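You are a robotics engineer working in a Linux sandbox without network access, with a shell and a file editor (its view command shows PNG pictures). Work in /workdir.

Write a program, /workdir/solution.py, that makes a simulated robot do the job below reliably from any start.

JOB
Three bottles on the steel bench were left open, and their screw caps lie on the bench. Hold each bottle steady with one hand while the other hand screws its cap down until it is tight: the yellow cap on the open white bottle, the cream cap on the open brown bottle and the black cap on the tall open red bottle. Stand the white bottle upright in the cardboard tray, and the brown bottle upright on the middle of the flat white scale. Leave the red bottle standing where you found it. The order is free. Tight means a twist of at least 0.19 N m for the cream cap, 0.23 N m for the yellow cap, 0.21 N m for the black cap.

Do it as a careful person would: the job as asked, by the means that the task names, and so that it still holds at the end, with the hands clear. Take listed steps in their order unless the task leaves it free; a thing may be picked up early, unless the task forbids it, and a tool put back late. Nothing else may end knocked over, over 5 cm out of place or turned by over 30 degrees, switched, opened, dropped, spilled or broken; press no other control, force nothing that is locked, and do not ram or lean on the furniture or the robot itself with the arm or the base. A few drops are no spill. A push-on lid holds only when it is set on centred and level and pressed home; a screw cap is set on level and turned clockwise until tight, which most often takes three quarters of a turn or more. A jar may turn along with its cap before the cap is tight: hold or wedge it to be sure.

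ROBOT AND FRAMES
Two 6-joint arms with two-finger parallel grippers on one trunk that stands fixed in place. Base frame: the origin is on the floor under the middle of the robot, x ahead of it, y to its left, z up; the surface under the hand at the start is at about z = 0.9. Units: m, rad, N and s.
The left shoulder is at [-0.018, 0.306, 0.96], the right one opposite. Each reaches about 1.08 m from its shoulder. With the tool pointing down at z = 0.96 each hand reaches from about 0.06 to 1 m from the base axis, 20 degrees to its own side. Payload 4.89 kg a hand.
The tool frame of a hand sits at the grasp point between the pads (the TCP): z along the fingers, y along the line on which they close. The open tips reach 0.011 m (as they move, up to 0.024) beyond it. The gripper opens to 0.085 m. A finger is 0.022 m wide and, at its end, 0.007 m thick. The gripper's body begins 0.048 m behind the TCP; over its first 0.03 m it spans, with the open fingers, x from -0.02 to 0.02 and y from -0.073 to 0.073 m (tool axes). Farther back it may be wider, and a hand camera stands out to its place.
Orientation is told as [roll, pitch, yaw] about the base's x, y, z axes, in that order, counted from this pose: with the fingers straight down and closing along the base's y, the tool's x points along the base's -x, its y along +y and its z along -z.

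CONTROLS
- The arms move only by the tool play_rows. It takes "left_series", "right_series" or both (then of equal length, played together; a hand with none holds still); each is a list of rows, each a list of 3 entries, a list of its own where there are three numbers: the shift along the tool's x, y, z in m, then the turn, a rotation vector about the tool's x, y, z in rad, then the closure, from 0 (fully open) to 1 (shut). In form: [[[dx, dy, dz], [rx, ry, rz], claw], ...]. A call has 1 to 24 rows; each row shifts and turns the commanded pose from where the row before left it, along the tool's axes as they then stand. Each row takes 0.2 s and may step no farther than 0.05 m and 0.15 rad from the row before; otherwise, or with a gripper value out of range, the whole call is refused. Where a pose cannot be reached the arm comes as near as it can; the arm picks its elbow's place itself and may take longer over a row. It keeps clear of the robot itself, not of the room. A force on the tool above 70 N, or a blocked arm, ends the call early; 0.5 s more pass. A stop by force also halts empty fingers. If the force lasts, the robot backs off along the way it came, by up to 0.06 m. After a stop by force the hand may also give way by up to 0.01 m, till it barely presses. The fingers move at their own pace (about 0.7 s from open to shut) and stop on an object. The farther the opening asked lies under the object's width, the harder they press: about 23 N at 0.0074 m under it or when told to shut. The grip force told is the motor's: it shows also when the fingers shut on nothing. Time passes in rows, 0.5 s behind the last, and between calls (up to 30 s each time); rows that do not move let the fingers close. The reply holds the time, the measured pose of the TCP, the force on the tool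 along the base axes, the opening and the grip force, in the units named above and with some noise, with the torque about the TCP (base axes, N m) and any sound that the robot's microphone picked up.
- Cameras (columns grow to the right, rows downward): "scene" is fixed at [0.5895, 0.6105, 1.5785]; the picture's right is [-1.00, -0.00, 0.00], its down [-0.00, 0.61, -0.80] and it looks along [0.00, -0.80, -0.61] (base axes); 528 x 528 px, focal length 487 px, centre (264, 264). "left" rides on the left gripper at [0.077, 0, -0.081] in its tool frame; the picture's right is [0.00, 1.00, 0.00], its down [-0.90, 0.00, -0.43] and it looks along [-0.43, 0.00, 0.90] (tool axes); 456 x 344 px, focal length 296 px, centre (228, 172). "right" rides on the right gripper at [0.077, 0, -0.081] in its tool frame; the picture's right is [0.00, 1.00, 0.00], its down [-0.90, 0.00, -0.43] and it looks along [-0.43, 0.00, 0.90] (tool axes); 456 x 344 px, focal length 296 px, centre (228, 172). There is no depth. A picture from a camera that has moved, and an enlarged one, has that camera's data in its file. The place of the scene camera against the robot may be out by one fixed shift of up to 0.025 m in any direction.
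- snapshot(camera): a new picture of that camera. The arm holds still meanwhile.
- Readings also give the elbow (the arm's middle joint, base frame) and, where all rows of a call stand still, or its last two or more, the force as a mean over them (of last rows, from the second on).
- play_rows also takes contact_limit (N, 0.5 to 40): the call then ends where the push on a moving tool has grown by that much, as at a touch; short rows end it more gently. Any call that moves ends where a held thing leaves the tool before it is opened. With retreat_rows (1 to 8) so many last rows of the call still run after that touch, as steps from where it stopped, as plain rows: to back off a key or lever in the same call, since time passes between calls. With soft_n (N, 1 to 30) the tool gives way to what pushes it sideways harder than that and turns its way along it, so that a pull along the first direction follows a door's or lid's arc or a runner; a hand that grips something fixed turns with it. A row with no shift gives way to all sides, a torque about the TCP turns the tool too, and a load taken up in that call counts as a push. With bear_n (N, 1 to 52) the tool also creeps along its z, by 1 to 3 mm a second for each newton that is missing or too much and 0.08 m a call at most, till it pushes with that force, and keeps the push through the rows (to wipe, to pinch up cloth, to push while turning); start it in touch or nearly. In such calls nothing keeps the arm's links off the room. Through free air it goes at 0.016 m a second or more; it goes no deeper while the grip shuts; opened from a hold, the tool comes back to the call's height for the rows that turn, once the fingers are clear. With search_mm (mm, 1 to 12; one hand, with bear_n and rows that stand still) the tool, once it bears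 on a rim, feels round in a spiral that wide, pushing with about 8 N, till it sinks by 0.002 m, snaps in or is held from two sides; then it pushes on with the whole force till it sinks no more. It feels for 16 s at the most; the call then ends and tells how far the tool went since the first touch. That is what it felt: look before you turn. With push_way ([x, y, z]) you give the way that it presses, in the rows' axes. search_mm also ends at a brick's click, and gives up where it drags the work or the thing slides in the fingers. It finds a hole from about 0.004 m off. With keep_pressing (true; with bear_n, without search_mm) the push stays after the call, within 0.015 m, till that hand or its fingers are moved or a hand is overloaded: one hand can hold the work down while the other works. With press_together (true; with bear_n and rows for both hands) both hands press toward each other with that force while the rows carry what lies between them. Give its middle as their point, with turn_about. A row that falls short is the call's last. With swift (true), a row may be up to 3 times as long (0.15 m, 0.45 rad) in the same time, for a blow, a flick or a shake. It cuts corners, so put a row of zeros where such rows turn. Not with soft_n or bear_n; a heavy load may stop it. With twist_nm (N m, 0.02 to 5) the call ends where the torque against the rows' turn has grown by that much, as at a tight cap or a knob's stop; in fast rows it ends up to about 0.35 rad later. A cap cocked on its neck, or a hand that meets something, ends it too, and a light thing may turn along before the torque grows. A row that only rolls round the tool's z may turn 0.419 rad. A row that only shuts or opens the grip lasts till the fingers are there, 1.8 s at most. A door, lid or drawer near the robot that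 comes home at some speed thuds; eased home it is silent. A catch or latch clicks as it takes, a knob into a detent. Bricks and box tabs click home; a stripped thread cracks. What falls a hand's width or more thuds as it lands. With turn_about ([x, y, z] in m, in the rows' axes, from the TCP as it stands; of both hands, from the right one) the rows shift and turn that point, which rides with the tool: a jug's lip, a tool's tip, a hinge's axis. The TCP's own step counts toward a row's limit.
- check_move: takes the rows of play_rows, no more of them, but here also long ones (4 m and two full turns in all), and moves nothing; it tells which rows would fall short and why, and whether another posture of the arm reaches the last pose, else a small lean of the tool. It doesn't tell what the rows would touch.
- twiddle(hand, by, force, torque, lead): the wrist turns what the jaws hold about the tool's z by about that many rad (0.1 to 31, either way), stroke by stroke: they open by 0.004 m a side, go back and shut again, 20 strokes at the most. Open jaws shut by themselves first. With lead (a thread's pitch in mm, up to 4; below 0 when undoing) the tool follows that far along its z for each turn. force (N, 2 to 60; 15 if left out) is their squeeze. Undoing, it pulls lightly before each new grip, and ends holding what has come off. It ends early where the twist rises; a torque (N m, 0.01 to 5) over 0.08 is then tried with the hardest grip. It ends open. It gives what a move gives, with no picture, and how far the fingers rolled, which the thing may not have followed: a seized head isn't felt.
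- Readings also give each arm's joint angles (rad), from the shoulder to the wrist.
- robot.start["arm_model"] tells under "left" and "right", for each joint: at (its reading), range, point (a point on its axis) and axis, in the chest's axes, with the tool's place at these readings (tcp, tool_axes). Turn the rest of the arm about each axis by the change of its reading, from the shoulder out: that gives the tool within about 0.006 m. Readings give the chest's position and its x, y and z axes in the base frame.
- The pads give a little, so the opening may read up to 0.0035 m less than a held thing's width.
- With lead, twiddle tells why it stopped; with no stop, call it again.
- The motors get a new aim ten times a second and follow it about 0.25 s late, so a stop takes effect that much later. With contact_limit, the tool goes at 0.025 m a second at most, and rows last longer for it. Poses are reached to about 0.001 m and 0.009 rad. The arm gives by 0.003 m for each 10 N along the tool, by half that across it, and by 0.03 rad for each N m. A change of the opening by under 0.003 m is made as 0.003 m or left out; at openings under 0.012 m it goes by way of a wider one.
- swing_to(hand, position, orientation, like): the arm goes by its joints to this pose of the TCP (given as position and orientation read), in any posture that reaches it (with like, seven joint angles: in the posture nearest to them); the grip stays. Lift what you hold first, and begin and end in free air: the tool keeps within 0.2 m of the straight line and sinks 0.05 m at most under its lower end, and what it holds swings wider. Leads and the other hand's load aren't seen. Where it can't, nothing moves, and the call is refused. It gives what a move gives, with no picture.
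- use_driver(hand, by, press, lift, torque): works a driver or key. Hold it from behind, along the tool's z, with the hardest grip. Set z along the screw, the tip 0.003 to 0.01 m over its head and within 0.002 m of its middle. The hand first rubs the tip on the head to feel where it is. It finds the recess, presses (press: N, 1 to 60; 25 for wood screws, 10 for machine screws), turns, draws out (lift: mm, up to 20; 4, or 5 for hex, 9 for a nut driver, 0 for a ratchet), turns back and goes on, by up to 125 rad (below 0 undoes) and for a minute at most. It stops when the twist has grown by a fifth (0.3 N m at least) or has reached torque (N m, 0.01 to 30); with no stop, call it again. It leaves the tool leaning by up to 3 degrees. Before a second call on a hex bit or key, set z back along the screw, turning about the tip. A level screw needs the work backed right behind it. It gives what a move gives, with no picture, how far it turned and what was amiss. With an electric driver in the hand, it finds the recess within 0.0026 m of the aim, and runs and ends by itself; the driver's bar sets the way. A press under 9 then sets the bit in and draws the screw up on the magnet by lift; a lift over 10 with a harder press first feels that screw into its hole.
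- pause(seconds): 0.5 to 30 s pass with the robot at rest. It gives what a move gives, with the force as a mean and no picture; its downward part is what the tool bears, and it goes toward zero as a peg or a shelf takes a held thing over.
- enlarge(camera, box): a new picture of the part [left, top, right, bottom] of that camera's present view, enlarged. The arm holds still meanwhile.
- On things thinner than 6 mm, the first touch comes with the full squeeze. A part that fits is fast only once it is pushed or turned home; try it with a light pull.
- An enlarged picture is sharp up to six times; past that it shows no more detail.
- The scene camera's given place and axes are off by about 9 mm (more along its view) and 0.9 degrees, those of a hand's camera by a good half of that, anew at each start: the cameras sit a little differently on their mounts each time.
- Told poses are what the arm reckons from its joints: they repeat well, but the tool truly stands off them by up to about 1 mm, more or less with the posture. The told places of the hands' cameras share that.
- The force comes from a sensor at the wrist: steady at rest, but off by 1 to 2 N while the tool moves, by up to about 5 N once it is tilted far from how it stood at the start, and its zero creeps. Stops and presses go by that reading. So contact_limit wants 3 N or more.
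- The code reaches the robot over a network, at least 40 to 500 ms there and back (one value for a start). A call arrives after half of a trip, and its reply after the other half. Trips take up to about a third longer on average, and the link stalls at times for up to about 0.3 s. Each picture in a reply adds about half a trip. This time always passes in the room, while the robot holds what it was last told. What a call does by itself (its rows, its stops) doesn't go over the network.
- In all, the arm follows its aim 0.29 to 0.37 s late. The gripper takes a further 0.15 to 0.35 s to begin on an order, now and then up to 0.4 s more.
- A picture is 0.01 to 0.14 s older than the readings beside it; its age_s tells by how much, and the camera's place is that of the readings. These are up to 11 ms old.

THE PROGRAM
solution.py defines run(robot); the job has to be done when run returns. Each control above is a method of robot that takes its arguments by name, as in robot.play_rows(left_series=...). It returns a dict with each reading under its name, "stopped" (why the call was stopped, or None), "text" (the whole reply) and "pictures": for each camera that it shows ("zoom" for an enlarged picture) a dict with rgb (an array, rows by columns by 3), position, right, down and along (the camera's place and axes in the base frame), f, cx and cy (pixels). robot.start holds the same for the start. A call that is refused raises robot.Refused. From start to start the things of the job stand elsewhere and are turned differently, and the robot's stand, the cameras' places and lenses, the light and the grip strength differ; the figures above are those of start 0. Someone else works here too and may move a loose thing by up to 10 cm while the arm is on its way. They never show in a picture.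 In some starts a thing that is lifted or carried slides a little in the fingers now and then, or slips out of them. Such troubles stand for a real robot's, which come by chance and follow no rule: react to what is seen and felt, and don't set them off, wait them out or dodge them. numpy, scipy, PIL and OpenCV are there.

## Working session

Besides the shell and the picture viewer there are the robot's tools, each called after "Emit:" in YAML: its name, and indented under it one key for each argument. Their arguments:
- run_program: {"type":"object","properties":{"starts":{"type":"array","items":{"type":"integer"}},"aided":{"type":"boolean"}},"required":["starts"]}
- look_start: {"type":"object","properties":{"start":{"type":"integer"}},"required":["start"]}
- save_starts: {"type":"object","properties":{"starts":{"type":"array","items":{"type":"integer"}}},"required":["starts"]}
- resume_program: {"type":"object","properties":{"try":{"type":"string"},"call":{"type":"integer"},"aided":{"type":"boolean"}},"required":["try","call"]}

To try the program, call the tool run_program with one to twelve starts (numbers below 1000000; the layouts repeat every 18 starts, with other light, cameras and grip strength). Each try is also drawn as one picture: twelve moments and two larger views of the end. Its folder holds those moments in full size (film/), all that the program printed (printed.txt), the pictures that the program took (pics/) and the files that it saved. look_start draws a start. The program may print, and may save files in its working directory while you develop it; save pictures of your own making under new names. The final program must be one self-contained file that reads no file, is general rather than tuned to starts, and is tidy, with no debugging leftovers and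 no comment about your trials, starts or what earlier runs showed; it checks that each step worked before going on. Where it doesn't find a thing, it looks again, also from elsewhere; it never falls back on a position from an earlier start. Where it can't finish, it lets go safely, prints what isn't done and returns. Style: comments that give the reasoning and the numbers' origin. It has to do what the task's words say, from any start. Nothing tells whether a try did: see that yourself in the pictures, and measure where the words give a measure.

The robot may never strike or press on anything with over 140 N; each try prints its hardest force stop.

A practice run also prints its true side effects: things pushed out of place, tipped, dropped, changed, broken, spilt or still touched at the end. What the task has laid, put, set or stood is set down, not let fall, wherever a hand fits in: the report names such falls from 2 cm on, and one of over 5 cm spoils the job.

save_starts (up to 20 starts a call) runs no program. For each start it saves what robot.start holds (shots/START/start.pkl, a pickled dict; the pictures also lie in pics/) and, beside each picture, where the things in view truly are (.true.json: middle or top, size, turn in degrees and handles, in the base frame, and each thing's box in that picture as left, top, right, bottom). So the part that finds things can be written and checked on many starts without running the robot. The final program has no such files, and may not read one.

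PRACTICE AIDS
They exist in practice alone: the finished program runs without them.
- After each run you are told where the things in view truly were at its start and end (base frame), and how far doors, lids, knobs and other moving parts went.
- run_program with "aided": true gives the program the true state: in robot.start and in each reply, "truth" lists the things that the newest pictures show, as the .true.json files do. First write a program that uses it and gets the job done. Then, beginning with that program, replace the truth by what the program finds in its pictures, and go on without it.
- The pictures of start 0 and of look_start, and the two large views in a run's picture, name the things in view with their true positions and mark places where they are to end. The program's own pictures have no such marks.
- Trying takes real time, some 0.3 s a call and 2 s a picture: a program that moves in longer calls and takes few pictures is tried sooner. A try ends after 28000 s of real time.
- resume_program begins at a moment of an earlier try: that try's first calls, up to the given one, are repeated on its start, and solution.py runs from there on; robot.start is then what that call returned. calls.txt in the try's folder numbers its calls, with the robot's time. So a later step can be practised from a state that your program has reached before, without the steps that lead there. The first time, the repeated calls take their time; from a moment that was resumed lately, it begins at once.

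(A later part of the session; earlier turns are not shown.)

```bash
cd /workdir && cat dev/p4_job.py
```

```text
# ---------------------------------------------------------------------------------------------
# Taking things up and putting them down
# ---------------------------------------------------------------------------------------------

# The fingers' middle line crosses the thing's axis at height over its foot, depth beyond the TCP.
# lean is the hand's while the thing stands upright, and width the thing's between the pads.
Grip = namedtuple("Grip", "height depth lean width")
# How far a bottle can slide down in a grip by its body before its shoulder leaves the pads, and
# in a grip by its top before the cap does.
BODY_SLIDE, TOP_SLIDE = 0.045, 0.018


def pinch(height, lean, width):
    """A grip with the finger ends, which then reach 5 mm past the axis; their corner dips as they lean."""
    return Grip(height + 0.01 * abs(np.sin(lean)), 0.0185, lean, width)


def cap_grip(cap, lean=0.0):
    """The tips stay 4 mm off the bench, and so clear of the bottle's shoulder when the cap is down."""
    return pinch(0.009, lean, 2 * CAPS[cap].radius)


def grip_pose(grip, place, yaw):
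    return withdrawn(np.array([*on_axis(place, grip.height), yaw, grip.lean - place[4]]), grip.depth)


def opening(width):
    """1 cm to spare on each side, so that the open fingers take no more room than they need."""
    return min(OPEN, width + 0.02)


def stand_off(pose):
    """Where a hand is clear of what it takes at this pose: level behind a bottle, else up along the fingers."""
    return shifted(pose, up=0.01, back=0.075) if pose[4] > 0.8 else withdrawn(pose, 0.06)


class Handling(Eyes):
    """Picks up caps, sets things down and stands up what has fallen over."""

    def __init__(self, robot):
        super().__init__(robot)
        self.origins = {}  # where each thing was first lifted from
        self.unsettled = set()  # what has been lifted and not been set down since
        self.upturned = set()  # caps that seem to lie on their heads

    def lift_hold(self, hand, name, width):
        self.shut_on(hand, name, width)
        self.origins.setdefault(name, self.places[name])
        self.unsettled.add(name)
        hand.take(name, load_balls(name, self.places[name], hand.pose))

    def reach_down(self, hand, name, pose):
        """Come down on a low thing by feel, in case a finger lands on it or on something beside it."""
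        self.settle(hand, withdrawn(pose, 0.035))
        if self.move(hand, pose, step=0.005, contact_limit=8):
            raise Setback(f"the fingers met something beside {TITLES[name]}")

    def let_go(self, hand):
        hand.take(None)
        self.jaws(hand, opening(hand.width))
        self.move(hand, stand_off(hand.pose), step=0.02)

    def plumb(self, hand, grip):
        """A bottle that has turned in the fingers would topple when let go: right it as far as there is room."""
        name, pivot = hand.holds, withdrawn(hand.pose, -grip.depth)
        tilt = self.view(hand).held_tilt(convex_parts(name, name in self.turned), pivot[:3], grip.height, pivot[3])
        for share in (1.0, 0.8, 0.6, 0.4) if tilt else ():
            pose = withdrawn(pivot + [0, 0, 0.01, 0, share * tilt], grip.depth)
            low = shifted(pose, up=-0.04)
            room = self.room(hand, [pose, low, stand_off(low)], hand_balls(opening(grip.width)), [name])
            if room.min() > self.TIGHTEST and self.reaches(hand, [pose, low]):
                self.move(hand, pose, turn=0.1)
                return

    def set_down(self, hand, grip, place):
        """Lower what the hand holds over this place until it touches, and only then let go."""
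        name, height = hand.holds, grip_pose(grip, place, 0.0)[2]
        if name in BOTTLES and not place[4]:
            self.plumb(hand, grip)
        # Feel on past the scale's height, in case that is gone. A touch that comes earlier than a
        # slide in the fingers can explain is on something else, such as the tray's rim.
        low = shifted(hand.pose, up=height - SCALE_TOP - 0.006 - hand.pose[2])
        if not self.move(hand, low, step=0.004, contact_limit=5) or hand.pose[2] > height + BODY_SLIDE:
            raise Setback(f"{TITLES[name]} did not come down where it should")
        self.places[name] = place
        self.unsettled.discard(name)
        self.let_go(hand)

    def grip_room(self, hand, name, grip, place, yaws):
        """The poses for a grip at these yaws, and the room that the open hand has on its way in to each."""
        poses = np.array([grip_pose(grip, place, yaw) for yaw in yaws])
        ways = np.array([np.linspace(pose, stand_off(pose), 3) for pose in poses])
        return poses, self.room(hand, ways, hand_balls(opening(grip.width)), [name], ()).min(1)

    def free_spot(self, name, room_at):
        """The nearest spot to the thing's origin where room_at gives 2 cm, or None.

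        Only the bench between the job's things is known to be bare, and to be there at all.
        """
        hull = ConvexHull([place[:2] for place in self.places.values()]).equations
        origin = self.origins.get(name, self.places[name])[:2]
        for reach in (0.0, 0.04, 0.06, 0.08, 0.11, 0.14, 0.18):
            spots = [xy for xy in origin + reach * heading(np.arange(16 if reach else 1) * np.pi / 8).T
                     if (hull[:, :2] @ xy + hull[:, 2]).max() < 0.035 and not self.resting(name, xy)[3]]
            rooms = [room_at(xy) for xy in spots]
            if max(rooms, default=0.0) > 0.02:
                return spots[np.argmax(rooms)]
        return None

    def cap_pose(self, hand, cap, place, lean):
        """The pose for taking a cap that has the most room and sight of it, and that room."""
        grip, yaws = cap_grip(cap, lean), hand.facing(place) + np.radians(np.arange(-150, 151, 10))
        poses = np.array([grip_pose(grip, place, yaw) for yaw in yaws])
        ways = np.array([[withdrawn(pose, by) for by in (0, 0.03, 0.06, 0.09, 0.15)] for pose in poses])
        room = np.minimum(self.room(hand, ways, hand_balls(opening(grip.width)), [cap]).min(1),
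                          self.sight(ways[:, 2], on_axis(place, CAPS[cap].height), [cap]))
        best = (room.clip(max=0.03) - 0.002 * np.abs(yaws)).argmax()
        return poses[best], room[best]

    def pick_cap(self, hand, cap):
        """Take a cap from straight above if there is room, else leaning away from what is in the way."""
        leans = np.radians((0, 20, 30, 40))
        for _ in range(5):
            self.stand_up(cap)
            self.park(self.other(hand))
            poses, rooms = zip(*(self.cap_pose(hand, cap, self.places[cap], lean) for lean in leans))
            best = 0 if rooms[0] >= 0.012 else np.minimum(rooms, 0.02).argmax()
            if rooms[best] < self.TIGHTEST:
                raise Setback(f"there is no room to take {TITLES[cap]}")
            grip = cap_grip(cap, leans[best])
            self.jaws(hand, opening(grip.width))
            self.travel(hand, stand_off(poses[best]))
            if self.look(hand, cap) < 0.005:
                self.reach_down(hand, cap, grip_pose(grip, self.places[cap], poses[best][3]))
                self.lift_hold(hand, cap, grip.width)
                return grip
        raise Setback(f"{TITLES[cap]} is not seen twice in one place")

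    def put_cap(self, hand):
        """Put a cap down where it can be taken again from straight above."""
        cap, lean = hand.holds, hand.taken_at[0][4]
        xy = self.free_spot(cap, lambda xy: self.cap_pose(hand, cap, self.resting(cap, xy), 0.0)[1])
        if xy is None:
            raise Setback(f"there is no free spot for {TITLES[cap]}")
        place = self.resting(cap, xy)
        self.travel(hand, shifted(self.cap_pose(hand, cap, place, lean)[0], up=0.015))
        self.set_down(hand, cap_grip(cap, lean), place)

    def fetch_cap(self, hand, cap):
        """End with the cap held in line with the tool, since the wrist is to turn it about that axis."""
        for _ in range(3):
            grip = self.pick_cap(hand, cap)
            self.move(hand, shifted(hand.pose, up=0.012 if grip.lean else 0.05), step=0.02)
            hand.check_hold()
            if not grip.lean:
                return
            self.put_cap(hand)
        raise Setback(f"{TITLES[cap]} cannot be taken from straight above")

    def turning_grips(self, name):
        """Grips for turning a thing over, each with the tilt that it is to be put down at, the best first.

        A hand that leans back over a lying thing and swings forward by a quarter turn stands it
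        up. Where it can't reach for that, it first lays the thing down nearer and pointing away.
        """
        if name in BOTTLES:
            # At its middle a bottle doesn't pivot by its weight; 8 mm keep the hand's body off it.
            # At more than 70 degrees of lean the wrist would come down on the bench.
            grip, standing = Grip(0.09, 0.008, 0.0, 0.067), (62, 70)
        else:
            grip, standing = cap_grip(name, np.pi / 4), (45,)
        if not self.places[name][4]:  # a cap on its head is laid on its side first
            return [(grip._replace(lean=-np.pi / 4), -QUARTER)]
        return ([(grip._replace(lean=np.radians(lean)), 0.0) for lean in standing]
                + [(grip._replace(lean=np.radians(lean)), QUARTER) for lean in (90, 120, 60)])

    def turning_room(self, hand, name, grip, tilt, load, xy):
        """The room for putting a thing down on this spot, and for standing it up from there if it is to lie."""
        yaw = hand.facing(xy)
        end = grip_pose(grip, self.resting(name, xy, yaw, tilt), yaw)
        poses = [end, stand_off(end), shifted(end, up=0.05)]
        if tilt > 0:
            poses.append(grip_pose(self.turning_grips(name)[0][0], self.resting(name, xy, yaw, tilt), yaw))
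        return self.room(hand, poses, np.vstack([hand_balls(opening(grip.width)), load]), [name], ()).min()

    def plan_turn(self, name):
        place = self.places[name]
        hands = sorted(self.hands, key=lambda hand: apart(place, hand.linkage.base))
        for (grip, tilt), hand in itertools.product(self.turning_grips(name), hands):
            facing = hand.facing(place)
            yaws = facing + (wrap(place[2:3] - facing) if place[4] else np.radians((0, -40, 40, -80, 80)))
            starts, room = self.grip_room(hand, name, grip, place, yaws)
            start = starts[room.clip(max=0.03).argmax()]
            if room.max() > self.TIGHTEST:
                load = load_balls(name, place, start)
                xy = self.free_spot(name, functools.partial(self.turning_room, hand, name, grip, tilt, load))
                if xy is not None:
                    return hand, grip, start, xy, tilt
        raise Setback(f"{TITLES[name]} has fallen over where it cannot be stood up")

    def stand_up(self, name):
        """Stand a thing up if it lies on its side or its head."""
        for _ in range(10):
            before = self.places[name]
            if not before[4] and name not in self.upturned:
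                return
            hand, grip, start, xy, tilt = self.plan_turn(name)
            self.park(self.other(hand))
            self.jaws(hand, opening(grip.width))
            clear = max(0.06, LOOSE[name].height / 2)  # enough to see all of it, and to swing it upright
            self.travel(hand, withdrawn(start, clear))
            if self.look(hand, name) > 0.006:
                continue
            place = self.places[name]
            self.reach_down(hand, name, grip_pose(grip, place, start[3] + wrap(place[2] - before[2])))
            self.lift_hold(hand, name, grip.width)
            self.move(hand, shifted(hand.pose, up=clear), step=0.02)
            yaw = hand.facing(xy)
            place = self.resting(name, xy, yaw, tilt)
            self.travel(hand, shifted(grip_pose(grip, place, yaw), up=BODY_SLIDE))
            hand.check_hold()
            self.set_down(hand, grip, place)
            # What was taken for the top of a cap on its head is its open end.
            self.places[name] = self.resting(name, xy, yaw, abs(tilt))
            self.upturned.discard(name)
        raise Setback(f"{TITLES[name]} cannot be stood up")


# ---------------------------------------------------------------------------------------------
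# Carrying bottles
# ---------------------------------------------------------------------------------------------

class Carrying(Handling):
    """Carries a bottle upright and low, so that one that slips out stays standing."""

    def __init__(self, robot):
        super().__init__(robot)
        self.tight = set()
        self.random = np.random.default_rng(0)

    def carry_grips(self, name):
        """By the top from above, or from the side by the body just over its middle, where it hangs steady."""
        bottle = BOTTLES[name]
        top = 2 * (CAPS[bottle.cap].radius if name in self.turned else bottle.neck)
        loose = name in self.turned and name not in self.tight
        grips = [pinch(bottle.height - 0.007, np.radians(lean), top) for lean in (0, 20, 35) if not loose]
        if name != "red":
            height = 0.136 if name == "white" else 0.11  # the white one above its waist, clear of the tray's rim
            grips += [Grip(height, 0.0035, np.radians(lean), 0.067) for lean in (55, 63)]
        return grips

    def low_path(self, name, grip, corners):
        """A path through the corners that steps up over the tray and the scale; and how long it is that high.

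        It stays as far off everything as the bottle can slide down in the fingers, since a foot
        that catches turns the bottle between the pads or drags the tray along.
        """
        poses = sample(corners, 0.02, 0.3)
        under = np.zeros(len(poses))
        for base, top in (("scale", SCALE_TOP), ("tray", TRAY_RIM)):
            if base in self.places:
                under[outside(base, self.places[base], poses[:, :2]) < BOTTLES[name].radius + 0.04] = top
        poses[:, 2] = corners[0][2] - self.places[name][3] + under + (BODY_SLIDE if grip.width > 0.05 else TOP_SLIDE)
        bends = np.linalg.norm(np.diff(poses, 2, axis=0), axis=1) > 1e-6
        return poses[np.concatenate([[True], bends, [True]])], (under > SCALE_TOP).sum()

    def carry_path(self, hand, name, grip, target):
        """The cheapest way to carry with this hand and grip: (cost, poses from taking to putting down)."""
        place, spread = self.places[name], np.radians(np.arange(-80, 81, 10))
        starts, start_room = self.grip_room(hand, name, grip, place, hand.facing(place) + spread)
        if name in NOT_ROUND:
            ends, end_room = self.grip_room(hand, name, grip, target, starts[:, 3] + wrap(target[2] - place[2]))
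            pairs = zip(starts, ends, np.minimum(start_room, end_room))
        else:
            ends, end_room = self.grip_room(hand, name, grip, target, hand.facing(target) + spread)
            pairs = [(a, b, min(u, v)) for a, u in zip(starts, start_room) for b, v in zip(ends, end_room)]
< truncated lines 279-378 >
...een the fingers
            yaws = holder.facing(place) + wrap(place[2] + np.array([0, np.pi]) - holder.facing(place))
        else:
            yaws = holder.facing(place) + np.radians(np.arange(-70, 71, 10))
        over = [np.array([*(mouth(name, place) + (0, 0, up)), capper.facing(place), 0]) for up in (0.01, HOVER)]
        reach = self.room(capper, over, hand_balls(0.03), [name, cap], ()).min()
        # These leans keep the holder's wrist off the bench and under the other hand.
        holds = np.array([hold_pose(name, place, yaw, lean) for yaw in yaws for lean in np.radians((65, 57))])
        ways = np.array([[shifted(pose, up, back) for up, back in ((0, 0), (0, 0.035), (0, 0.07), (0.08, 0.07))]
                         for pose in holds])
        room = self.room(holder, ways, hand_balls(OPEN), [name, cap],
                         capper.linkage.balls(over[0], hand_balls(0.03))).min(1)
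        score = room.clip(max=0.04) - 0.004 * np.abs(holds[:, 3] - holder.facing(place) / 2) + 0.02 * holds[:, 4]
        best = score.argmax()
        return min(room[best], reach), holds[best, 3:]

    def plan_hold(self, name, place):
        """(room, hand) for the hand that is to do the screwing: the nearer one, if both have room."""
        options = [(self.hold_options(name, place, capper)[0], capper) for capper in self.hands]
        return max(options, key=lambda option: min(option[0], 0.025) - 0.001 * apart(place, option[1].linkage.base))

    def bring_in_reach(self, name):
        """Move a bottle that the two hands cannot both get at, by as little as will do and toward the robot."""
        here = self.places[name]
        turns = np.radians((0, -20, 20, -40, 40, -65, 65)) if name in NOT_ROUND else (0.0,)
        shifts = [reach * heading(way) for reach in (0.04, 0.08, 0.13, 0.2)
                  for way in np.radians(np.arange(90, 271, 30))] + [np.zeros(2)]
        nearest = min(place[0] for place in self.places.values())  # the bench reaches at least this far
        for shift, turn in sorted(itertools.product(shifts, turns),
                                  key=lambda change: np.linalg.norm(change[0]) + 0.05 * abs(change[1])):
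            spot = np.array([*(here[:2] + shift), here[2] + turn, 0.0, 0.0])
            if spot[0] > nearest and self.plan_hold(name, spot)[0] >= 0.025 and self.plan_carry(name, spot):
                self.carry(name, spot)
                return
        raise Setback(f"there is no place where both hands reach {TITLES[name]}")

    def hold(self, capper, name):
        """Take hold of the bottle with the free hand, while the one with the cap watches from above."""
        holder = self.other(capper)
        self.jaws(holder, OPEN)
        for _ in range(5):
            if self.places[name][4] or self.hold_options(name, self.places[name], capper)[0] < 0.008:
                raise Setback(f"{TITLES[name]} no longer stands where both hands reach it")
            turns = np.radians(np.arange(-60, 61, 15))
            poses, room = self.hovering(capper, name, turns)
            self.travel(capper, poses[(room - 0.003 * np.abs(turns)).argmax()])
            capper.check_hold()
            if self.look(capper, name) > 0.01:
                continue
            turn = self.hold_options(name, self.places[name], capper)[1]
            self.travel(holder, shifted(hold_pose(name, self.places[name], *turn), back=0.07))
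            if self.look(capper, name) < 0.005:
                self.move(holder, hold_pose(name, self.places[name], *turn), step=0.015)
                self.shut_on(holder, name, 2 * BOTTLES[name].thin)
                holder.take(name)
                return
        raise Setback(f"{TITLES[name]} is not seen twice in one place")

    def stroke_range(self, capper, name):
        """The yaws between which the hand can turn over the bottle, with its camera clear of the other hand."""
        place, cap = self.places[name], BOTTLES[name].cap
        yaws = capper.facing(place) + np.linspace(-2.8, 2.8, 57)
        poses = [shifted(rim_pose(name, place, yaw), up=0.004 - CAPS[cap].height) for yaw in yaws]
        room = self.room(capper, poses, hand_balls(0.045), [name, cap])
        for least in (0.015, 0.008, 0.003):
            runs, count = ndimage.label(room > least)
            if count:
                free = yaws[runs == 1 + np.bincount(runs)[1:].argmax()]
                if free[-1] - free[0] > 1.2:
                    return free[-1], free[0]
        raise Setback(f"there is no room to turn the hand over {TITLES[name]}")

    def seat(self, capper, name, yaw):
        """Set the cap over the neck, or, where it is on already, bring the open fingers down round it."""
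        cap = BOTTLES[name].cap
        self.move(capper, np.array([*(mouth(name, self.places[name]) + (0, 0, HOVER)), yaw, 0]))
        capper.check_hold()
        if self.look(capper, name) > 0.015:  # closing on it shifts a bottle by a few mm at most
            raise Setback(f"{TITLES[name]} is not seen in the hand that holds it")
        rim = rim_pose(name, self.places[name], yaw)
        if name in self.turned:
            self.jaws(capper, 2 * CAPS[cap].radius + 0.014)
            self.move(capper, shifted(rim, up=0.006 - CAPS[cap].height), step=0.01)
            return
        # Feel down slowly, from high enough for a cap that has slid in the fingers. A cap that is
        # over the neck sinks 10 mm or more before it meets the thread. One that stops short of
        # 5 mm is on the rim: press it, and then feel round for the neck.
        self.settle(capper, shifted(rim, up=0.018))
        self.move(capper, shifted(rim, up=0.003 - CAPS[cap].height), step=0.002, contact_limit=4)
        for options in ({}, {"search_mm": 6}):
            if capper.pose[2] > rim[2] - 0.005:
                self.play(capper, [[[0, 0, 0], [0, 0, 0], 1.0]] * 4, bear_n=8, **options)
        capper.check_hold()
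        if capper.pose[2] > rim[2] - 0.005:
            if cap in self.upset:  # its two ends look alike, so after a fall it may be the wrong way up
                self.upturned.add(cap)
            raise Setback(f"{TITLES[cap]} did not go over the neck")
        capper.take(None)
        self.turned[name] = 0.0

    def regrip(self, capper, name, centre, yaw):
        """Open, turn to the yaw and close on the cap again; tell what the wrist reads with no twist on it.

        Opening also lets a cap that was held askew settle level on the neck.
        """
        cap = BOTTLES[name].cap
        self.jaws(capper, 2 * CAPS[cap].radius + 0.014)
        self.move(capper, np.array([*centre, capper.pose[2], yaw, 0]))
        zero = capper.twist
        self.shut_on(capper, cap, 2 * CAPS[cap].radius)
        return zero

    def screw(self, capper, name, first, last):
        """Turn the cap clockwise in long strokes, bearing on it lightly, until it is tight."""
        tight, centre = CAPS[BOTTLES[name].cap].tight, capper.pose[:2]
        stroke = first - last - 0.6  # the rest is kept for the last small steps
        count = int(np.ceil(stroke / 0.2))
        while self.turned[name] < 16:
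            zero, twist = self.regrip(capper, name, centre, first), 0.0
            # The stop comes late, so it is set at half the twist asked for. The rest is done in
            # small steps and measured at rest. The reading is good to about 0.03 N m, so they go
            # on to twice that beyond the job's figure, and 0.04 N m beyond it counts as tight.
            if self.play(capper, [[[0, 0, 0], [0, 0, stroke / count], 1.0]] * count, bear_n=5, twist_nm=0.1):
                for _ in range(8):
                    self.play(capper, [[[0, 0, 0], [0, 0, 0.05], 1.0]])
                    twist = max(twist, capper.twist - zero)
                    if twist >= tight + 0.07:
                        break
            self.turned[name] += max(first - capper.pose[3], 0.3)
            if twist >= tight + 0.04:
                break
        # A cap takes three quarters of a turn or more. One that is stiff before 4 rad is cocked,
        # and one that still spins after two and a half turns hasn't found the thread.
        if not 4 < self.turned[name] < 16:
            self.unscrew(capper, name, centre, first, last)
            raise Setback(f"{TITLES[BOTTLES[name].cap]} did not run down the thread")
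        self.tight.add(name)

    def unscrew(self, capper, name, centre, first, last):
        """Turn a cap back off, rising with its thread (about 5 mm a turn), and lift it if it comes."""
        cap, back = BOTTLES[name].cap, min(self.turned[name], 8) + 1
        count = int(np.ceil(back / (first - last)))
        for _ in range(count):
            self.regrip(capper, name, centre, last)
            self.move(capper, capper.pose + [0, 0, 0.0008 * back / count, back / count, 0])
        self.turned[name] = 0.0
        if not self.move(capper, shifted(capper.pose, up=0.03), step=0.003, contact_limit=10):
            del self.turned[name]
            grip = cap_grip(cap)
            place = through(withdrawn(capper.pose, -grip.depth)[:3], grip.height, 0.0, 0.0)
            capper.take(cap, load_balls(cap, place, capper.pose))

    def cap_bottle(self, name):
        self.stand_up(name)
        if self.plan_hold(name, self.places[name])[0] < 0.012:
            self.bring_in_reach(name)
        capper = self.plan_hold(name, self.places[name])[1]
        holder = self.other(capper)
        self.park(holder)
        self.calibrate(capper, name)
        if name not in self.turned:
            self.fetch_cap(capper, BOTTLES[name].cap)
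        self.hold(capper, name)
        first, last = self.stroke_range(capper, name)
        self.seat(capper, name, first)
        self.screw(capper, name, first, last)
        self.let_go(capper)
        self.let_go(holder)


# ---------------------------------------------------------------------------------------------
# The whole job
# ---------------------------------------------------------------------------------------------

class Job(Capping):
    """Goes round the bottles until each is capped and seen standing in its place."""

    def stand(self, name):
        """Where a bottle is to end: in the middle of its goal, or where it was found."""
        goal = BOTTLES[name].goal
        return self.resting(name, self.places[goal]) if goal else self.origins.get(name, self.places[name])

    def astray(self, name):
        """Is it lying, turned or off its place, or has it only fallen there?"""
        place, spot = self.places[name], self.stand(name)
        turned = name in NOT_ROUND and abs(np.sin(place[2] - spot[2])) > 0.15
        leeway = 0.03 if name == "white" else 0.015  # the tray has room to spare; the scale's middle is asked for
        return place[4] or turned or apart(place, spot) > leeway or name in self.unsettled

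    def deliver(self, name):
        """Carry a bottle until it is seen standing in its place; tell how many carries that took."""
        goal = [BOTTLES[name].goal] if BOTTLES[name].goal else []
        for carried in range(4):
            near = apart(self.places[name], self.stand(name)) < 0.08
            self.watch(*goal, *([name] if near or not goal else []))
            if near and not self.astray(name):
                self.upset.discard(name)
                return carried
            if carried < 3:
                self.carry(name, self.stand(name))
        raise Setback(f"{TITLES[name]} does not come to stand in its place")

    def require(self, name):
        if name not in self.places:
            raise Setback(f"{TITLES[name]} is not found")
        if name in self.unseen:
            self.watch(name)

    def finish(self, name):
        """Do what is left to do for one bottle; tell whether that was nothing but a look."""
        bottle, was_open = BOTTLES[name], name not in self.tight
        if any(hand.holds for hand in self.hands):
            raise Setback("a hand is not free")
        self.require(name)
        if was_open:
            if name not in self.turned:
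                self.require(bottle.cap)
            self.cap_bottle(name)
        if bottle.goal:
            self.require(bottle.goal)
        return self.deliver(name) == 0 and not was_open

    def free(self, hand):
        """Get a hand clear without dropping anything. A cap stays in it until a spot for it has been seen."""
        name = hand.holds
        if name in CAPS and hand.still_holds():
            self.move(hand, shifted(hand.pose, up=0.03))
            return
        if hand.load.size:  # whatever it carried now is, or soon will be, under the hand
            self.places[name] = self.resting(name, hand.pose, self.places[name][2])
            if name in BOTTLES and hand.width > 0.02:
                self.move(hand, shifted(hand.pose, up=BENCH + 0.03 - hand.pose[2]), step=0.004, contact_limit=5)
        if hand.claw == 1 or self.room(hand, [hand.pose])[0] < 0.01:
            self.let_go(hand)

    def retire(self, hand):
        self.park(hand)
        if not hand.holds:  # wide open, the fingers hide the least from their camera
            self.jaws(hand, OPEN)

    def recover(self, name):
        """After a setback at this bottle: clear the hands, the upper one first, and look the bench over."""
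        cap = BOTTLES[name].cap
        self.upset.add(name)
        if not any(hand.holds == cap and hand.still_holds() for hand in self.hands):
            self.upset.add(cap)
        hands = sorted(self.hands, key=lambda hand: -hand.pose[2])
        for step, hand in itertools.product((self.free, self.retire), hands):
            with contextlib.suppress(Setback):
                step(hand)
        self.survey()
        for hand in hands:
            if hand.holds in CAPS:
                with contextlib.suppress(Setback):
                    self.park(self.other(hand))
                    hand.check_hold()
                    self.put_cap(hand)

    def work(self):
        self.survey(self.first_views())
        troubles = {}
        # Work at one bottle could disturb another, so the job ends with a round that only looks.
        for _ in range(6):
            untouched = []
            for name in BOTTLES:
                try:
                    untouched.append(self.finish(name))
                    troubles.pop(name, None)
                except Setback as setback:
                    troubles[name] = setback
                    print(f"Looking again, since {setback}.")
                    self.recover(name)
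            if all(untouched) and not troubles:
                break
        for hand in self.hands:
            with contextlib.suppress(Setback):
                self.park(hand)
        for name, setback in troubles.items():
            lack = "is not seen standing in its place" if name in self.tight else "is not capped tight"
            print(f"Not done: {TITLES[name]} {lack}, since {setback}.")


def run(robot):
    Job(robot).work()
```

```bash
cd /workdir && sed -n 275,382p dev/p4_job.py
```

```text
            pairs = zip(starts, ends, np.minimum(start_room, end_room))
        else:
            ends, end_room = self.grip_room(hand, name, grip, target, hand.facing(target) + spread)
            pairs = [(a, b, min(u, v)) for a, u in zip(starts, start_room) for b, v in zip(ends, end_room)]
        pairs = sorted((pair for pair in pairs if pair[2] > self.TIGHTEST),
                       key=lambda pair: 0.006 * abs(pair[0][3] - pair[1][3]) - min(pair[2], 0.04))[:24]
        shape = np.vstack([hand_balls(grip.width), load_balls(name, place, starts[0])])
        best = (np.inf, None)
        # Each pair is tried straight, then with bends at random to get round the other bottles.
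        for attempt in range(96 if pairs else 0):
            start, end, room = pairs[attempt % len(pairs)]
            via = (start + end) / 2
            if attempt >= len(pairs):
                via += self.random.normal(size=5) * (0.06, 0.06, 0, 0.3, 0)
            path, high = self.low_path(name, grip, [start, via, end])
            cost = 6 * max(0, 1 - room / self.ROOMY) ** 2 + 0.1 * high
            if cost + 1.3 * apart(start, end) < best[0]:
                cost += self.cost(hand, path, shape=shape, ignore=[name, "scale", "tray"], partner=())
                if cost < best[0] and self.room(hand, path, hand_balls(grip.width), [name], ()).min() > 0:
                    best = (cost, [start, *path, end])
        return best

    def plan_carry(self, name, target):
        """All (hand, grip, path) that do it, the best first. A grip by the top is less safe and costs extra."""
        plans = []
        for hand, grip in itertools.product(self.hands, self.carry_grips(name)):
            cost, path = self.carry_path(hand, name, grip, target)
            if path:
                plans.append((cost + 1.5 * (grip.width < 0.05), hand, grip, path))
        return [plan[1:] for plan in sorted(plans, key=lambda plan: plan[0])]

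    def approach(self, name, target):
        """Bring an open hand up to the bottle, by the first plan that the robot can follow to its end."""
        for hand, grip, path in self.plan_carry(name, target):
            self.park(self.other(hand))
            self.jaws(hand, opening(grip.width))
            way = self.way(hand, stand_off(path[0]), [*path, stand_off(path[-1])])
            if way:
                self.move(hand, *way)
                return hand, grip, path
        raise Setback(f"there is no clear way to carry {TITLES[name]}")

    def haul(self, hand, grip, path, target):
        """Lift gently, carry at 0.1 m/s and set down."""
        try:
            for poses, step in ((path[1:2], 0.01), (path[2:-1], 0.02)):
                self.move(hand, *poses, step=step, turn=0.1)
                hand.check_hold()
            self.set_down(hand, grip, target)
        except Setback:
            if hand.still_holds():  # take it back to where it is known to stand safely
                poses = sample(path[1:-1], 0.02, 0.1)
                passed = np.linalg.norm(poses[:, :2] - hand.pose[:2], axis=1).argmin()
                self.move(hand, *poses[passed::-1], step=0.02)
            raise

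    def carry(self, name, target):
        vouched = False
        for _ in range(4):
            self.stand_up(name)
            hand, grip, path = self.approach(name, target)
            before = self.places[name]
            try:
                if vouched or self.look(hand, name) < 0.008:
                    break
            except Setback:
                # It has been moved, or doesn't stand out from what is behind it. Straight up is
                # clear of it either way, and a look from above tells which.
                self.move(hand, shifted(hand.pose, up=0.15))
                self.watch(name)
                vouched = apart(before, self.places[name]) < 0.01
        else:
            raise Setback(f"{TITLES[name]} is not seen twice in one place")
        self.move(hand, grip_pose(grip, self.places[name], path[0][3]), step=0.015)
        self.lift_hold(hand, name, grip.width)
        self.haul(hand, grip, path, target)


# ---------------------------------------------------------------------------------------------
# Screwing caps on
# ---------------------------------------------------------------------------------------------

def hold_pose(name, place, yaw, lean):
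    """The hand that steadies a bottle: low on its body, with its own body 5 mm off it.

    The body's upper corner is 48 mm behind the TCP and 20 mm to the side, by the robot's description.
    """
    behind = BOTTLES[name].radius + 0.005 - (0.048 * np.sin(lean) - 0.02 * np.cos(lean))
    return shifted(np.array([*on_axis(place, 0.135 if name == "red" else 0.09), yaw, lean]), back=behind)


def rim_pose(name, place, yaw):
    """The hand whose cap just touches the bottle's rim."""
    top = mouth(name, place)
    return grip_pose(cap_grip(BOTTLES[name].cap), through(top, 0.0, 0.0, 0.0), yaw)


class Capping(Carrying):
    """One hand holds a bottle while the other screws its cap down."""

    def hold_options(self, name, place, capper):
        """The least room that the two hands have at this bottle, and the holder's best yaw and lean."""
        holder, cap = self.other(capper), BOTTLES[name].cap
        if name in NOT_ROUND:  # only its flat sides fit between the fingers
            yaws = holder.facing(place) + wrap(place[2] + np.array([0, np.pi]) - holder.facing(place))
        else:
            yaws = holder.facing(place) + np.radians(np.arange(-70, 71, 10))
        over = [np.array([*(mouth(name, place) + (0, 0, up)), capper.facing(place), 0]) for up in (0.01, HOVER)]
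```

```bash
cd /workdir && cat dev/p3_motion.py dev/p3b_eyes.py
```

```text
# ---------------------------------------------------------------------------------------------
# Moving the arms clear of everything
# ---------------------------------------------------------------------------------------------

class Setback(Exception):
    """A step did not work out, so the job has to look again and plan anew."""


def sample(path, step, turn):
    """Poses along straight legs through the path, at most step (m) and turn (rad) apart."""
    poses = [np.asarray(path[0], float)]
    for a, b in itertools.pairwise(np.asarray(path, float)):
        count = max(np.linalg.norm(b[:3] - a[:3]) / step, np.linalg.norm(b[3:] - a[3:]) / turn, 1)
        poses.extend(np.linspace(a, b, int(np.ceil(count)) + 1)[1:])
    return np.array(poses)


NO_LOAD = np.zeros((0, 4))


class Hand:
    """One hand's latest readings, its camera's mount and what it holds."""

    def __init__(self, name, start):
        self.name = name
        self.linkage = Linkage(start["arm_model"][name], np.array(start["chest position"]))
        self.side = np.sign(self.linkage.base[1])
        self.claw = 0.0
        self.mount, self.calibrated = np.zeros(6), False
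        self.read(start)
        self.take(None)

    def read(self, reply):
        position = np.array(reply[f"{self.name}_position"])
        self.axes = Rotation.from_euler("xyz", reply[f"{self.name}_orientation"]).as_matrix() @ FINGERS_DOWN
        _, y, z = self.axes.T
        # The yaw is kept within half a turn of the arm's plane, as the last joint's angle is, so
        # that a straight leg between two poses never runs through that joint's stop.
        pan = self.facing(position - self.linkage.tool * z)
        yaw = pan + wrap(np.arctan2(-y[0], y[1]) - pan)
        self.pose = np.array([*position, yaw, np.arctan2(z[:2] @ heading(yaw), -z[2])])
        self.width = reply[f"{self.name}_gripper_width"]
        self.twist = reply[f"{self.name}_moment"][2]

    def take(self, name, load=NO_LOAD):
        """Note what the fingers have closed on. A thing that is only steadied is no load."""
        self.holds, self.load, self.taken_at = name, load, (self.pose, self.width)

    def still_holds(self):
        # Sliding along a bottle changes the opening by a tenth; on the neck it is half as wide.
        return self.holds is not None and abs(self.width / self.taken_at[1] - 1) < 0.15

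    def check_hold(self):
        if self.holds and not self.still_holds():
            raise Setback(f"{TITLES[self.holds]} has left the fingers")

    def shape(self):
        return np.vstack([hand_balls(self.width), self.load])

    def balls(self):
        return self.linkage.balls(self.pose, self.shape())

    def facing(self, xy):
        """The yaw at which the hand, reaching for this spot, has its last joint in the middle."""
        return float(self.linkage.pan(xy[:2])[0])


class Rig:
    """Both arms, and the things on the bench that they have to keep clear of."""

    # Things are known to about 3 mm, so no plan comes nearer than TIGHTEST. A way that stays
    # ROOMY off everything is as good as any.
    TIGHTEST = 0.005
    ROOMY = 0.045

    def __init__(self, robot):
        self.robot = robot
        self.hands = [Hand(name, robot.start) for name in ("left", "right")]
        self.places = {}
        self.turned = {}  # for each bottle whose cap is on, how far that has been turned
        self.fence = []

    def other(self, hand):
        return self.hands[1 - self.hands.index(hand)]

    def call(self, control, **options):
        try:
            reply = getattr(self.robot, control)(**options)
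        except self.robot.Refused as refusal:
            raise Setback(f"{control} was refused: {refusal}") from refusal
        if "left_position" in reply:
            for hand in self.hands:
                hand.read(reply)
        return reply

    def play(self, hand, rows, **options):
        """Play any number of rows, 24 a call; tell why they were stopped, if they were."""
        for first in range(0, len(rows), 24):
            reply = self.call("play_rows", **{f"{hand.name}_series": rows[first:first + 24]}, **options)
            if reply["stopped"]:
                return reply["stopped"]
        return None

    @staticmethod
    def rows(hand, poses):
        axes = frames(poses)
        axes[0] = hand.axes  # so that the first row also takes out any sideways tilt
        return [[(a.T @ (q[:3] - p[:3])).tolist(), Rotation.from_matrix(a.T @ b).as_rotvec().tolist(), hand.claw]
                for p, q, a, b in zip(poses, poses[1:], axes, axes[1:])]

    def reaches(self, hand, path):
        """Ask the robot whether it can follow the path, thinned out to the 24 rows of one call."""
        step = 0.1
        while len(poses := sample([hand.pose, *path], step, 3 * step)) > 25:
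            step *= 1.2
        reply = self.call("check_move", **{f"{hand.name}_series": self.rows(hand, poses)})
        return "fall short" not in reply["text"]

    def move(self, hand, *path, step=0.04, turn=0.14, **options):
        """Follow the path in rows just under the limits. With no stop asked for, the hand has to arrive."""
        poses = sample([hand.pose, *path], step, turn)
        stopped = self.play(hand, self.rows(hand, poses), **options)
        miss = np.abs(hand.pose - poses[-1])
        if not options and (miss[:3].max() > 0.006 or miss[3:].max() > 0.05):  # six times the arm's own error
            hand.check_hold()
            raise Setback(f"the {hand.name} hand fell short" + (f" ({stopped})" if stopped else ""))
        return stopped

    def settle(self, hand, pose):
        """One move ends about 1 mm and 0.01 rad off; where that matters, go again."""
        for _ in range(3):
            self.move(hand, pose, step=0.02)
            if np.linalg.norm((hand.pose - pose) * (1, 1, 1, 0, 0.1)) < 0.0007:
                break

    def jaws(self, hand, width):
        hand.claw = float(np.clip(1 - width / OPEN, 0, 1))
        self.play(hand, [[[0, 0, 0], [0, 0, 0], hand.claw]])

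    def shut_on(self, hand, name, width):
        """Shut the fingers and check by the opening that they have the thing. The pads give up to 3.5 mm."""
        self.jaws(hand, 0)
        if abs(hand.width - width) > (0.003 if name in CAPS else 0.006):
            raise Setback(f"the fingers did not close on {TITLES[name]}")

    def on_bench(self):
        """All things but those that a hand carries and the caps that are on."""
        taken = [hand.holds for hand in self.hands if hand.load.size] + [BOTTLES[name].cap for name in self.turned]
        return [name for name in (*BOTTLES, "tray", "scale", *CAPS) if name not in taken]

    def solids(self, ignore=()):
        return [solid for name in self.on_bench() if name in self.places and name not in ignore
                for solid in prisms(name, self.places[name])]

    def fence_in(self):
        """Wall off what stands around the job's things and isn't looked for.

        Equipment and the wall begin right behind the tray and the scale, and there is a shelf to
        one side and a charger to the other. Blocks 2 m wide and high keep the arms from going more
        than 9 cm past the farthest thing's middle, or 27 and 35 cm past the outer ones, except
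        over the front of the bench. The back one only ever gives way.
        """
        xy = np.array([place[:2] for place in self.places.values()])
        (near, right), (far, left) = xy.min(0), xy.max(0)
        blocks = [(x, y, 0.0, 1.0, 1.0, 0.0, 2.0) for x, y in (
            (far + 1.09, 0.0), (near + 1.13, left + 1.27), (near + 1.13, right - 1.35))]
        self.fence = [max(blocks[0], self.fence[0]), *self.fence[1:]] if self.fence else blocks

    def room(self, hand, poses, shape=None, ignore=(), partner=None):
        """For each pose, the least gap in m to the things, the bench, the other arm and the arm's own limits.

        shape is the hand's balls and partner the other arm's, where they are not to be taken as
        they are now; an empty partner leaves that arm out.
        """
        shape = hand.shape() if shape is None else shape
        partner = self.other(hand).balls() if partner is None else partner
        poses, linkage = np.asarray(poses, float), hand.linkage
        centres, radii, slack = linkage.balls(poses.reshape(-1, 5), shape)
        gaps = distance(centres, self.solids(ignore) + self.fence) - radii
        # Finger ends and loads may come down to the bench. Its height is known exactly, so a gap
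        # to it is worth 12 mm more than one to a thing.
        gaps[:, :linkage.BULKY] = np.minimum(gaps, centres[..., 2] - radii - BENCH + 0.012)[:, :linkage.BULKY]
        if partner:
            for ball, radius in zip(partner[0][0], partner[1]):
                gaps = np.minimum(gaps, cdist(centres.reshape(-1, 3), [ball]).reshape(gaps.shape) - radii - radius)
        # The robot itself stops where the camera comes within about 2 cm of the forearm.
        forearm, body = linkage.FOREARM, slice(linkage.ARM, linkage.BULKY)
        own = np.linalg.norm(centres[:, forearm, None] - centres[:, None, body], axis=-1)
        own = (own - radii[forearm, None] - radii[body]).min((1, 2))
        return np.minimum.reduce([gaps.min(1), 2 * slack, 3 * (own - 0.021)]).reshape(poses.shape[:-1])

    def cost(self, hand, path, **options):
        """A path's length, weighed up to 40 times where it is tight. One that starts too tight may only ease."""
        poses = sample(path, 0.025, 0.15)
        room = self.room(hand, poses, **options)
        if room.min() < min(self.TIGHTEST, room[0] - 0.001):
            return np.inf
        steps = np.linalg.norm(np.diff(poses, axis=0) * (1, 1, 1, 0.15, 0.15), axis=1)
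        return float(steps @ (1 + 40 * np.maximum(0, 1 - room[1:] / self.ROOMY) ** 2))

    def way(self, hand, goal, then=()):
        """The best path to the goal: straight, or over the bottles' tops and drawn in toward the shoulder."""
        start = hand.pose
        paths = [[start, goal]]
        for high, inward in itertools.product((0.0, 1.17, 1.23, 1.29, 1.36), (0.0, 0.15, 0.3)):
            first, last = start.copy(), goal.copy()
            first[2] = last[2] = max(high, start[2], goal[2])
            ends = [np.append(p[:2] + inward * (hand.linkage.base[:2] - p[:2]), p[2:]) for p in (first, last)]
            middle = (ends[0] + ends[1]) / 2
            paths += [[start, *ends, goal], [start, first, middle, last, goal],
                      [start, first, ends[1], goal], [start, ends[0], last, goal]]
        costs = np.array([self.cost(hand, path) for path in paths])
        for index in np.unique(costs.round(3), return_index=True)[1][:5]:
            if costs[index] < np.inf and self.reaches(hand, [*paths[index][1:], *then]):
                return paths[index][1:]
        return None

    def travel(self, hand, goal):
        path = self.way(hand, goal)
        if path is None:
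            raise Setback(f"the {hand.name} hand has no clear way")
        self.move(hand, *path)

    def park(self, hand):
        """Put the hand high up on its own side, out of the other arm's way."""
        rest = np.array([0.38, hand.side * 0.42, 1.3, 0.0, 0.0])
        if np.abs(hand.pose - rest).max() > 0.02:
            self.travel(hand, rest)


# ---------------------------------------------------------------------------------------------
# Keeping track of where things are
# ---------------------------------------------------------------------------------------------

# The match from which a sighting counts: between what the thing's own outline and what clutter
# scores in a picture from above. It is lower for the dark things, as the bench is dark too.
SURE = {"white": 0.45, "brown": 0.36, "red": 0.45, "tray": 0.47, "scale": 0.47,
        "yellow": 0.5, "cream": 0.48, "black": 0.4}
FAINT = 0.72  # this share of it is enough to confirm a thing where it is expected
MOVED = 0.025  # two views differ by up to 1 cm, so a shift this large means that the thing was moved
WORKPLACE, WORKPLACE_RADIUS = np.array([0.72, 0.0]), 0.62  # all of the bench that the hands reach
# Where the left hand looks over the bench from (x, y, yaw, lean), 44 cm up; mirrored for the
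# right one. The later ones see what the bottles hide from the first.
VANTAGES = ((0.58, 0.22, -0.12, 0.0), (0.36, 0.22, 0.0, 0.0), (0.5, 0.02, -0.6, 0.15),
            (0.45, 0.38, -0.5, 0.3), (0.45, 0.3, 0.4, 0.1))
HOVER = 0.075  # the TCP's height over a bottle's mouth from which the camera sees it past a held cap
# The tilts at which a fallen thing comes to lie: flat, or with its shoulder on the tray's rim.
LYING = {name: (QUARTER,) for name in CAPS} | {"white": (QUARTER, 1.3), "brown": (QUARTER,), "red": ()}


def mouth(name, place):
    return on_axis(place, BOTTLES[name].height)


class Eyes(Rig):
    """Looks with the hand cameras and keeps the places up to date."""

    def __init__(self, robot):
        super().__init__(robot)
        self.unseen = set()  # what the last survey missed
        self.upset = set()  # what may have fallen over in a setback

    def view(self, hand, picture=None):
        picture = picture or self.call("snapshot", camera=hand.name)["pictures"][hand.name]
        arms = []
        for arm in self.hands:  # a held cap hides things, whereas a held bottle is there to be seen
            centres, radii, _ = arm.linkage.balls(arm.pose, arm.shape() if arm.holds in CAPS else hand_balls(arm.width))
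            arms.append(np.column_stack([centres[0], radii]))
        return View(picture, hand.mount, np.vstack(arms))

    def sight(self, poses, point, ignore):
        """For each pose, by how much the camera's line of sight to the point clears the other things."""
        eyes = poses[:, :3] + frames(poses) @ CAMERA
        return distance(np.linspace(eyes, np.broadcast_to(point, eyes.shape), 8), self.solids(ignore)).min(0)

    def resting(self, name, xy, yaw=0.0, tilt=0.0):
        """The place of a thing that has its middle over this spot, on whatever is there."""
        if name not in LOOSE:
            return np.array([*xy[:2], yaw, 0.0, 0.0])
        thing = LOOSE[name]
        floor = max((height for base, height in (("tray", TRAY_FLOOR), ("scale", SCALE_TOP))
                     if base in self.places and outside(base, self.places[base], xy[:2]) < 0), default=0.0)
        foot = xy[:2] - thing.height / 2 * np.sin(tilt) * heading(yaw)
        raised = 0.75 * thing.height * max(0.0, -np.cos(tilt))  # a bottle that lies head down rests on its shoulder
        return np.array([*foot, yaw, floor + thing.radius * abs(np.sin(tilt)) + raised, tilt])

    def fit(self, view, name, xy, reach, yaws, tilt):
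        place = self.resting(name, xy, yaws.mean(), tilt)
        return view.fit(name, convex_parts(name, name in self.turned), place, self.solids([name]), reach, yaws)

    def refit(self, view, name):
        """The best sighting within 12 mm and 8 degrees of the known place. A lying bottle may be propped up."""
        place, turns = self.places[name], np.radians((-8, -4, 0, 4, 8))
        xy = on_axis(place, LOOSE[name].height / 2) if name in LOOSE else place
        tilts = place[4] + turns if place[4] and name in BOTTLES else place[4:]
        return best_of(self.fit(view, name, xy, 0.012, place[2] + turns, tilt) for tilt in tilts)

    def find(self, view, name, centre, reach):
        """The best sighting within reach of the centre; of an upset thing also lying near its last place."""
        # With each tilt goes how far the colour can mislead: a cap's rim pins it down, whereas a
        # bottle may cover the middle of its goal, and a lying one shows its colour at either end.
        searches = [(0.0, centre, reach, 0.0 if name in CAPS else 0.04 if name in BOTTLES else 0.075)]
        if name in self.upset and name in self.places:
            searches += [(tilt, self.places[name], 0.3, 0.012 if name in CAPS else 0.07) for tilt in LYING[name]]
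        return best_of(self.fit(view, name, xy, leeway, np.radians(np.arange(-86.25, 270 if tilt else 90, 7.5)), tilt)
                       for tilt, centre, reach, leeway in searches
                       for xy in view.candidates(name, tilt, centre, reach, self.solids([name]))[:4])

    def go_to_look(self, hand, pose):
        try:
            self.travel(hand, pose)
        except Setback:
            self.park(self.other(hand))
            self.travel(hand, pose)

    def view_from(self, hand, vantage):
        x, y, yaw, lean = vantage
        with contextlib.suppress(Setback):
            self.go_to_look(hand, np.array([x, hand.side * y, 1.34, hand.side * yaw, lean]))
        return self.view(hand)

    def first_views(self):
        """The start's pictures and one more for each hand, with the cameras' shifts taken out."""
        views = [self.view(hand, self.robot.start["pictures"][hand.name]) for hand in self.hands]
        for hand, earlier in zip(self.hands, views[:]):
            views.append(self.view_from(hand, VANTAGES[0]))
            hand.mount[:3] = views[-1].pad_offset(hand.pose, hand.axes, hand.width, earlier)
            for view in (earlier, views[-1]):
                view.aim(hand.mount)
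        return views

    def survey(self, views=None):
        """Look for everything afresh, from one vantage after another until nothing is missing."""
        best = {}
        for vantage in VANTAGES:
            views = views or [self.view_from(hand, vantage) for hand in self.hands]
            for name, view in itertools.product(self.on_bench(), views):
                sighting = self.find(view, name, WORKPLACE, WORKPLACE_RADIUS)
                if name in self.places:  # a thing that is partly covered is easier to confirm than to find
                    sighting = best_of([sighting, self.refit(view, name)])
                if sighting.match > best.get(name, SURE[name]):
                    best[name], self.places[name] = sighting.match, sighting.place
            self.unseen, views = set(self.on_bench()) - set(best), None
            if not self.unseen:
                break
        if self.places:
            self.fence_in()

    def locate(self, view, name, enough):
        """Refit a thing; if that matches less than enough, search as far as someone may have moved it."""
        place, sighting = self.places[name], self.refit(view, name)
        if sighting.match >= enough:
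            return sighting
        rival = self.find(view, name, place, 0.13)
        # Among the many places searched, clutter may outdo a dim thing by a little. So a rival
        # has to be better by a margin, which is in full from 4 cm off.
        return rival if rival.match > sighting.match + min(0.12, 3 * apart(rival.place, place)) else sighting

    def notice(self, view, targets):
        """Update the targets' places, and any other's that has plainly moved; tell the largest shift."""
        # A level view tells depth too poorly for a search; it can only confirm.
        from_above = view.axes[2, 2] < -0.4
        farthest = 0.0
        for name in sorted(self.places.keys() & self.on_bench() if from_above else targets, key=list(SURE).index):
            enough = SURE[name] * (1 if name in targets else FAINT) if from_above else 0.0
            sighting = self.locate(view, name, enough)
            shift = apart(sighting.place, self.places[name])
            if name in targets and sighting.match < SURE[name] * (FAINT if shift < MOVED else 1):
                raise Setback(f"{TITLES[name]} is not where it was")
            if name in targets or (shift > MOVED and sighting.match > 1.15 * SURE[name] and sighting.seen > 0.7):
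                self.places[name], farthest = sighting.place, max(farthest, shift)
                self.unseen.discard(name)
        self.fence_in()
        return farthest

    def look(self, hand, *targets):
        return self.notice(self.view(hand), targets)

    def watch(self, *targets):
        """Go and look at things from high up, and again from elsewhere if they are hidden or have moved."""
        hands = sorted(self.hands, key=lambda hand: apart(self.places[targets[0]], hand.linkage.base))
        for aside, hand in itertools.product((0.0, 0.5, -0.5), hands):
            # The hand stays 15 cm short, or within its easy reach of 62 cm, and leans so that the
            # camera, which is 7 cm behind it, 50 cm up and looks 0.45 rad ahead, aims at the thing.
            xy = self.places[targets[0]][:2]
            way = xy - hand.linkage.base[:2]
            bearing, off = np.arctan2(way[1], way[0]) + aside, max(0.15, np.linalg.norm(way) - 0.62)
            lean = max(0.0, np.arctan2(off + 0.07, 0.5) - 0.45)
            with contextlib.suppress(Setback):
                self.go_to_look(hand, np.array([*(xy - off * heading(bearing)), 1.33, bearing, lean]))
                if self.look(hand, *targets) < MOVED:
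                    return
        raise Setback(f"{' and '.join(TITLES[name] for name in targets)} cannot be made out")

    def hovering(self, hand, name, turns):
        """Poses over a bottle's mouth at these turns of the hand, and the room and sight that each has."""
        top = mouth(name, self.places[name])
        poses = np.array([[*top[:2], top[2] + HOVER, hand.facing(top) + turn, 0] for turn in turns])
        return poses, np.minimum(self.room(hand, poses), self.sight(poses, top, [name])).clip(max=0.03)

    def calibrate(self, hand, name):
        """Once for each hand, look at a bottle from opposite sides to learn how the camera is turned.

        A cap has only about 2 mm of play over a neck, which half a degree would use up.
        """
        for _ in range(0 if hand.calibrated else 3):
            turns = np.linspace(-1.0, 1.0, 9)
            sides = [self.hovering(hand, name, turns + side * QUARTER) for side in (-1, 1)]
            index = (np.minimum(sides[0][1], sides[1][1]) - 0.003 * np.abs(turns)).argmax()
            looks = []
            for poses, _ in sides:
                self.travel(hand, poses[index])
                view = self.view(hand)
                if self.notice(view, [name]) > 0.014:  # more than a turned camera can explain
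                    break
                looks.append((view, self.refit(view, name)))
            if len(looks) == 2 and all(sighting.match for _, sighting in looks):
                hand.mount, self.places[name][:2] = turned_mount(looks, hand.mount)
                hand.calibrated = True
                return
```

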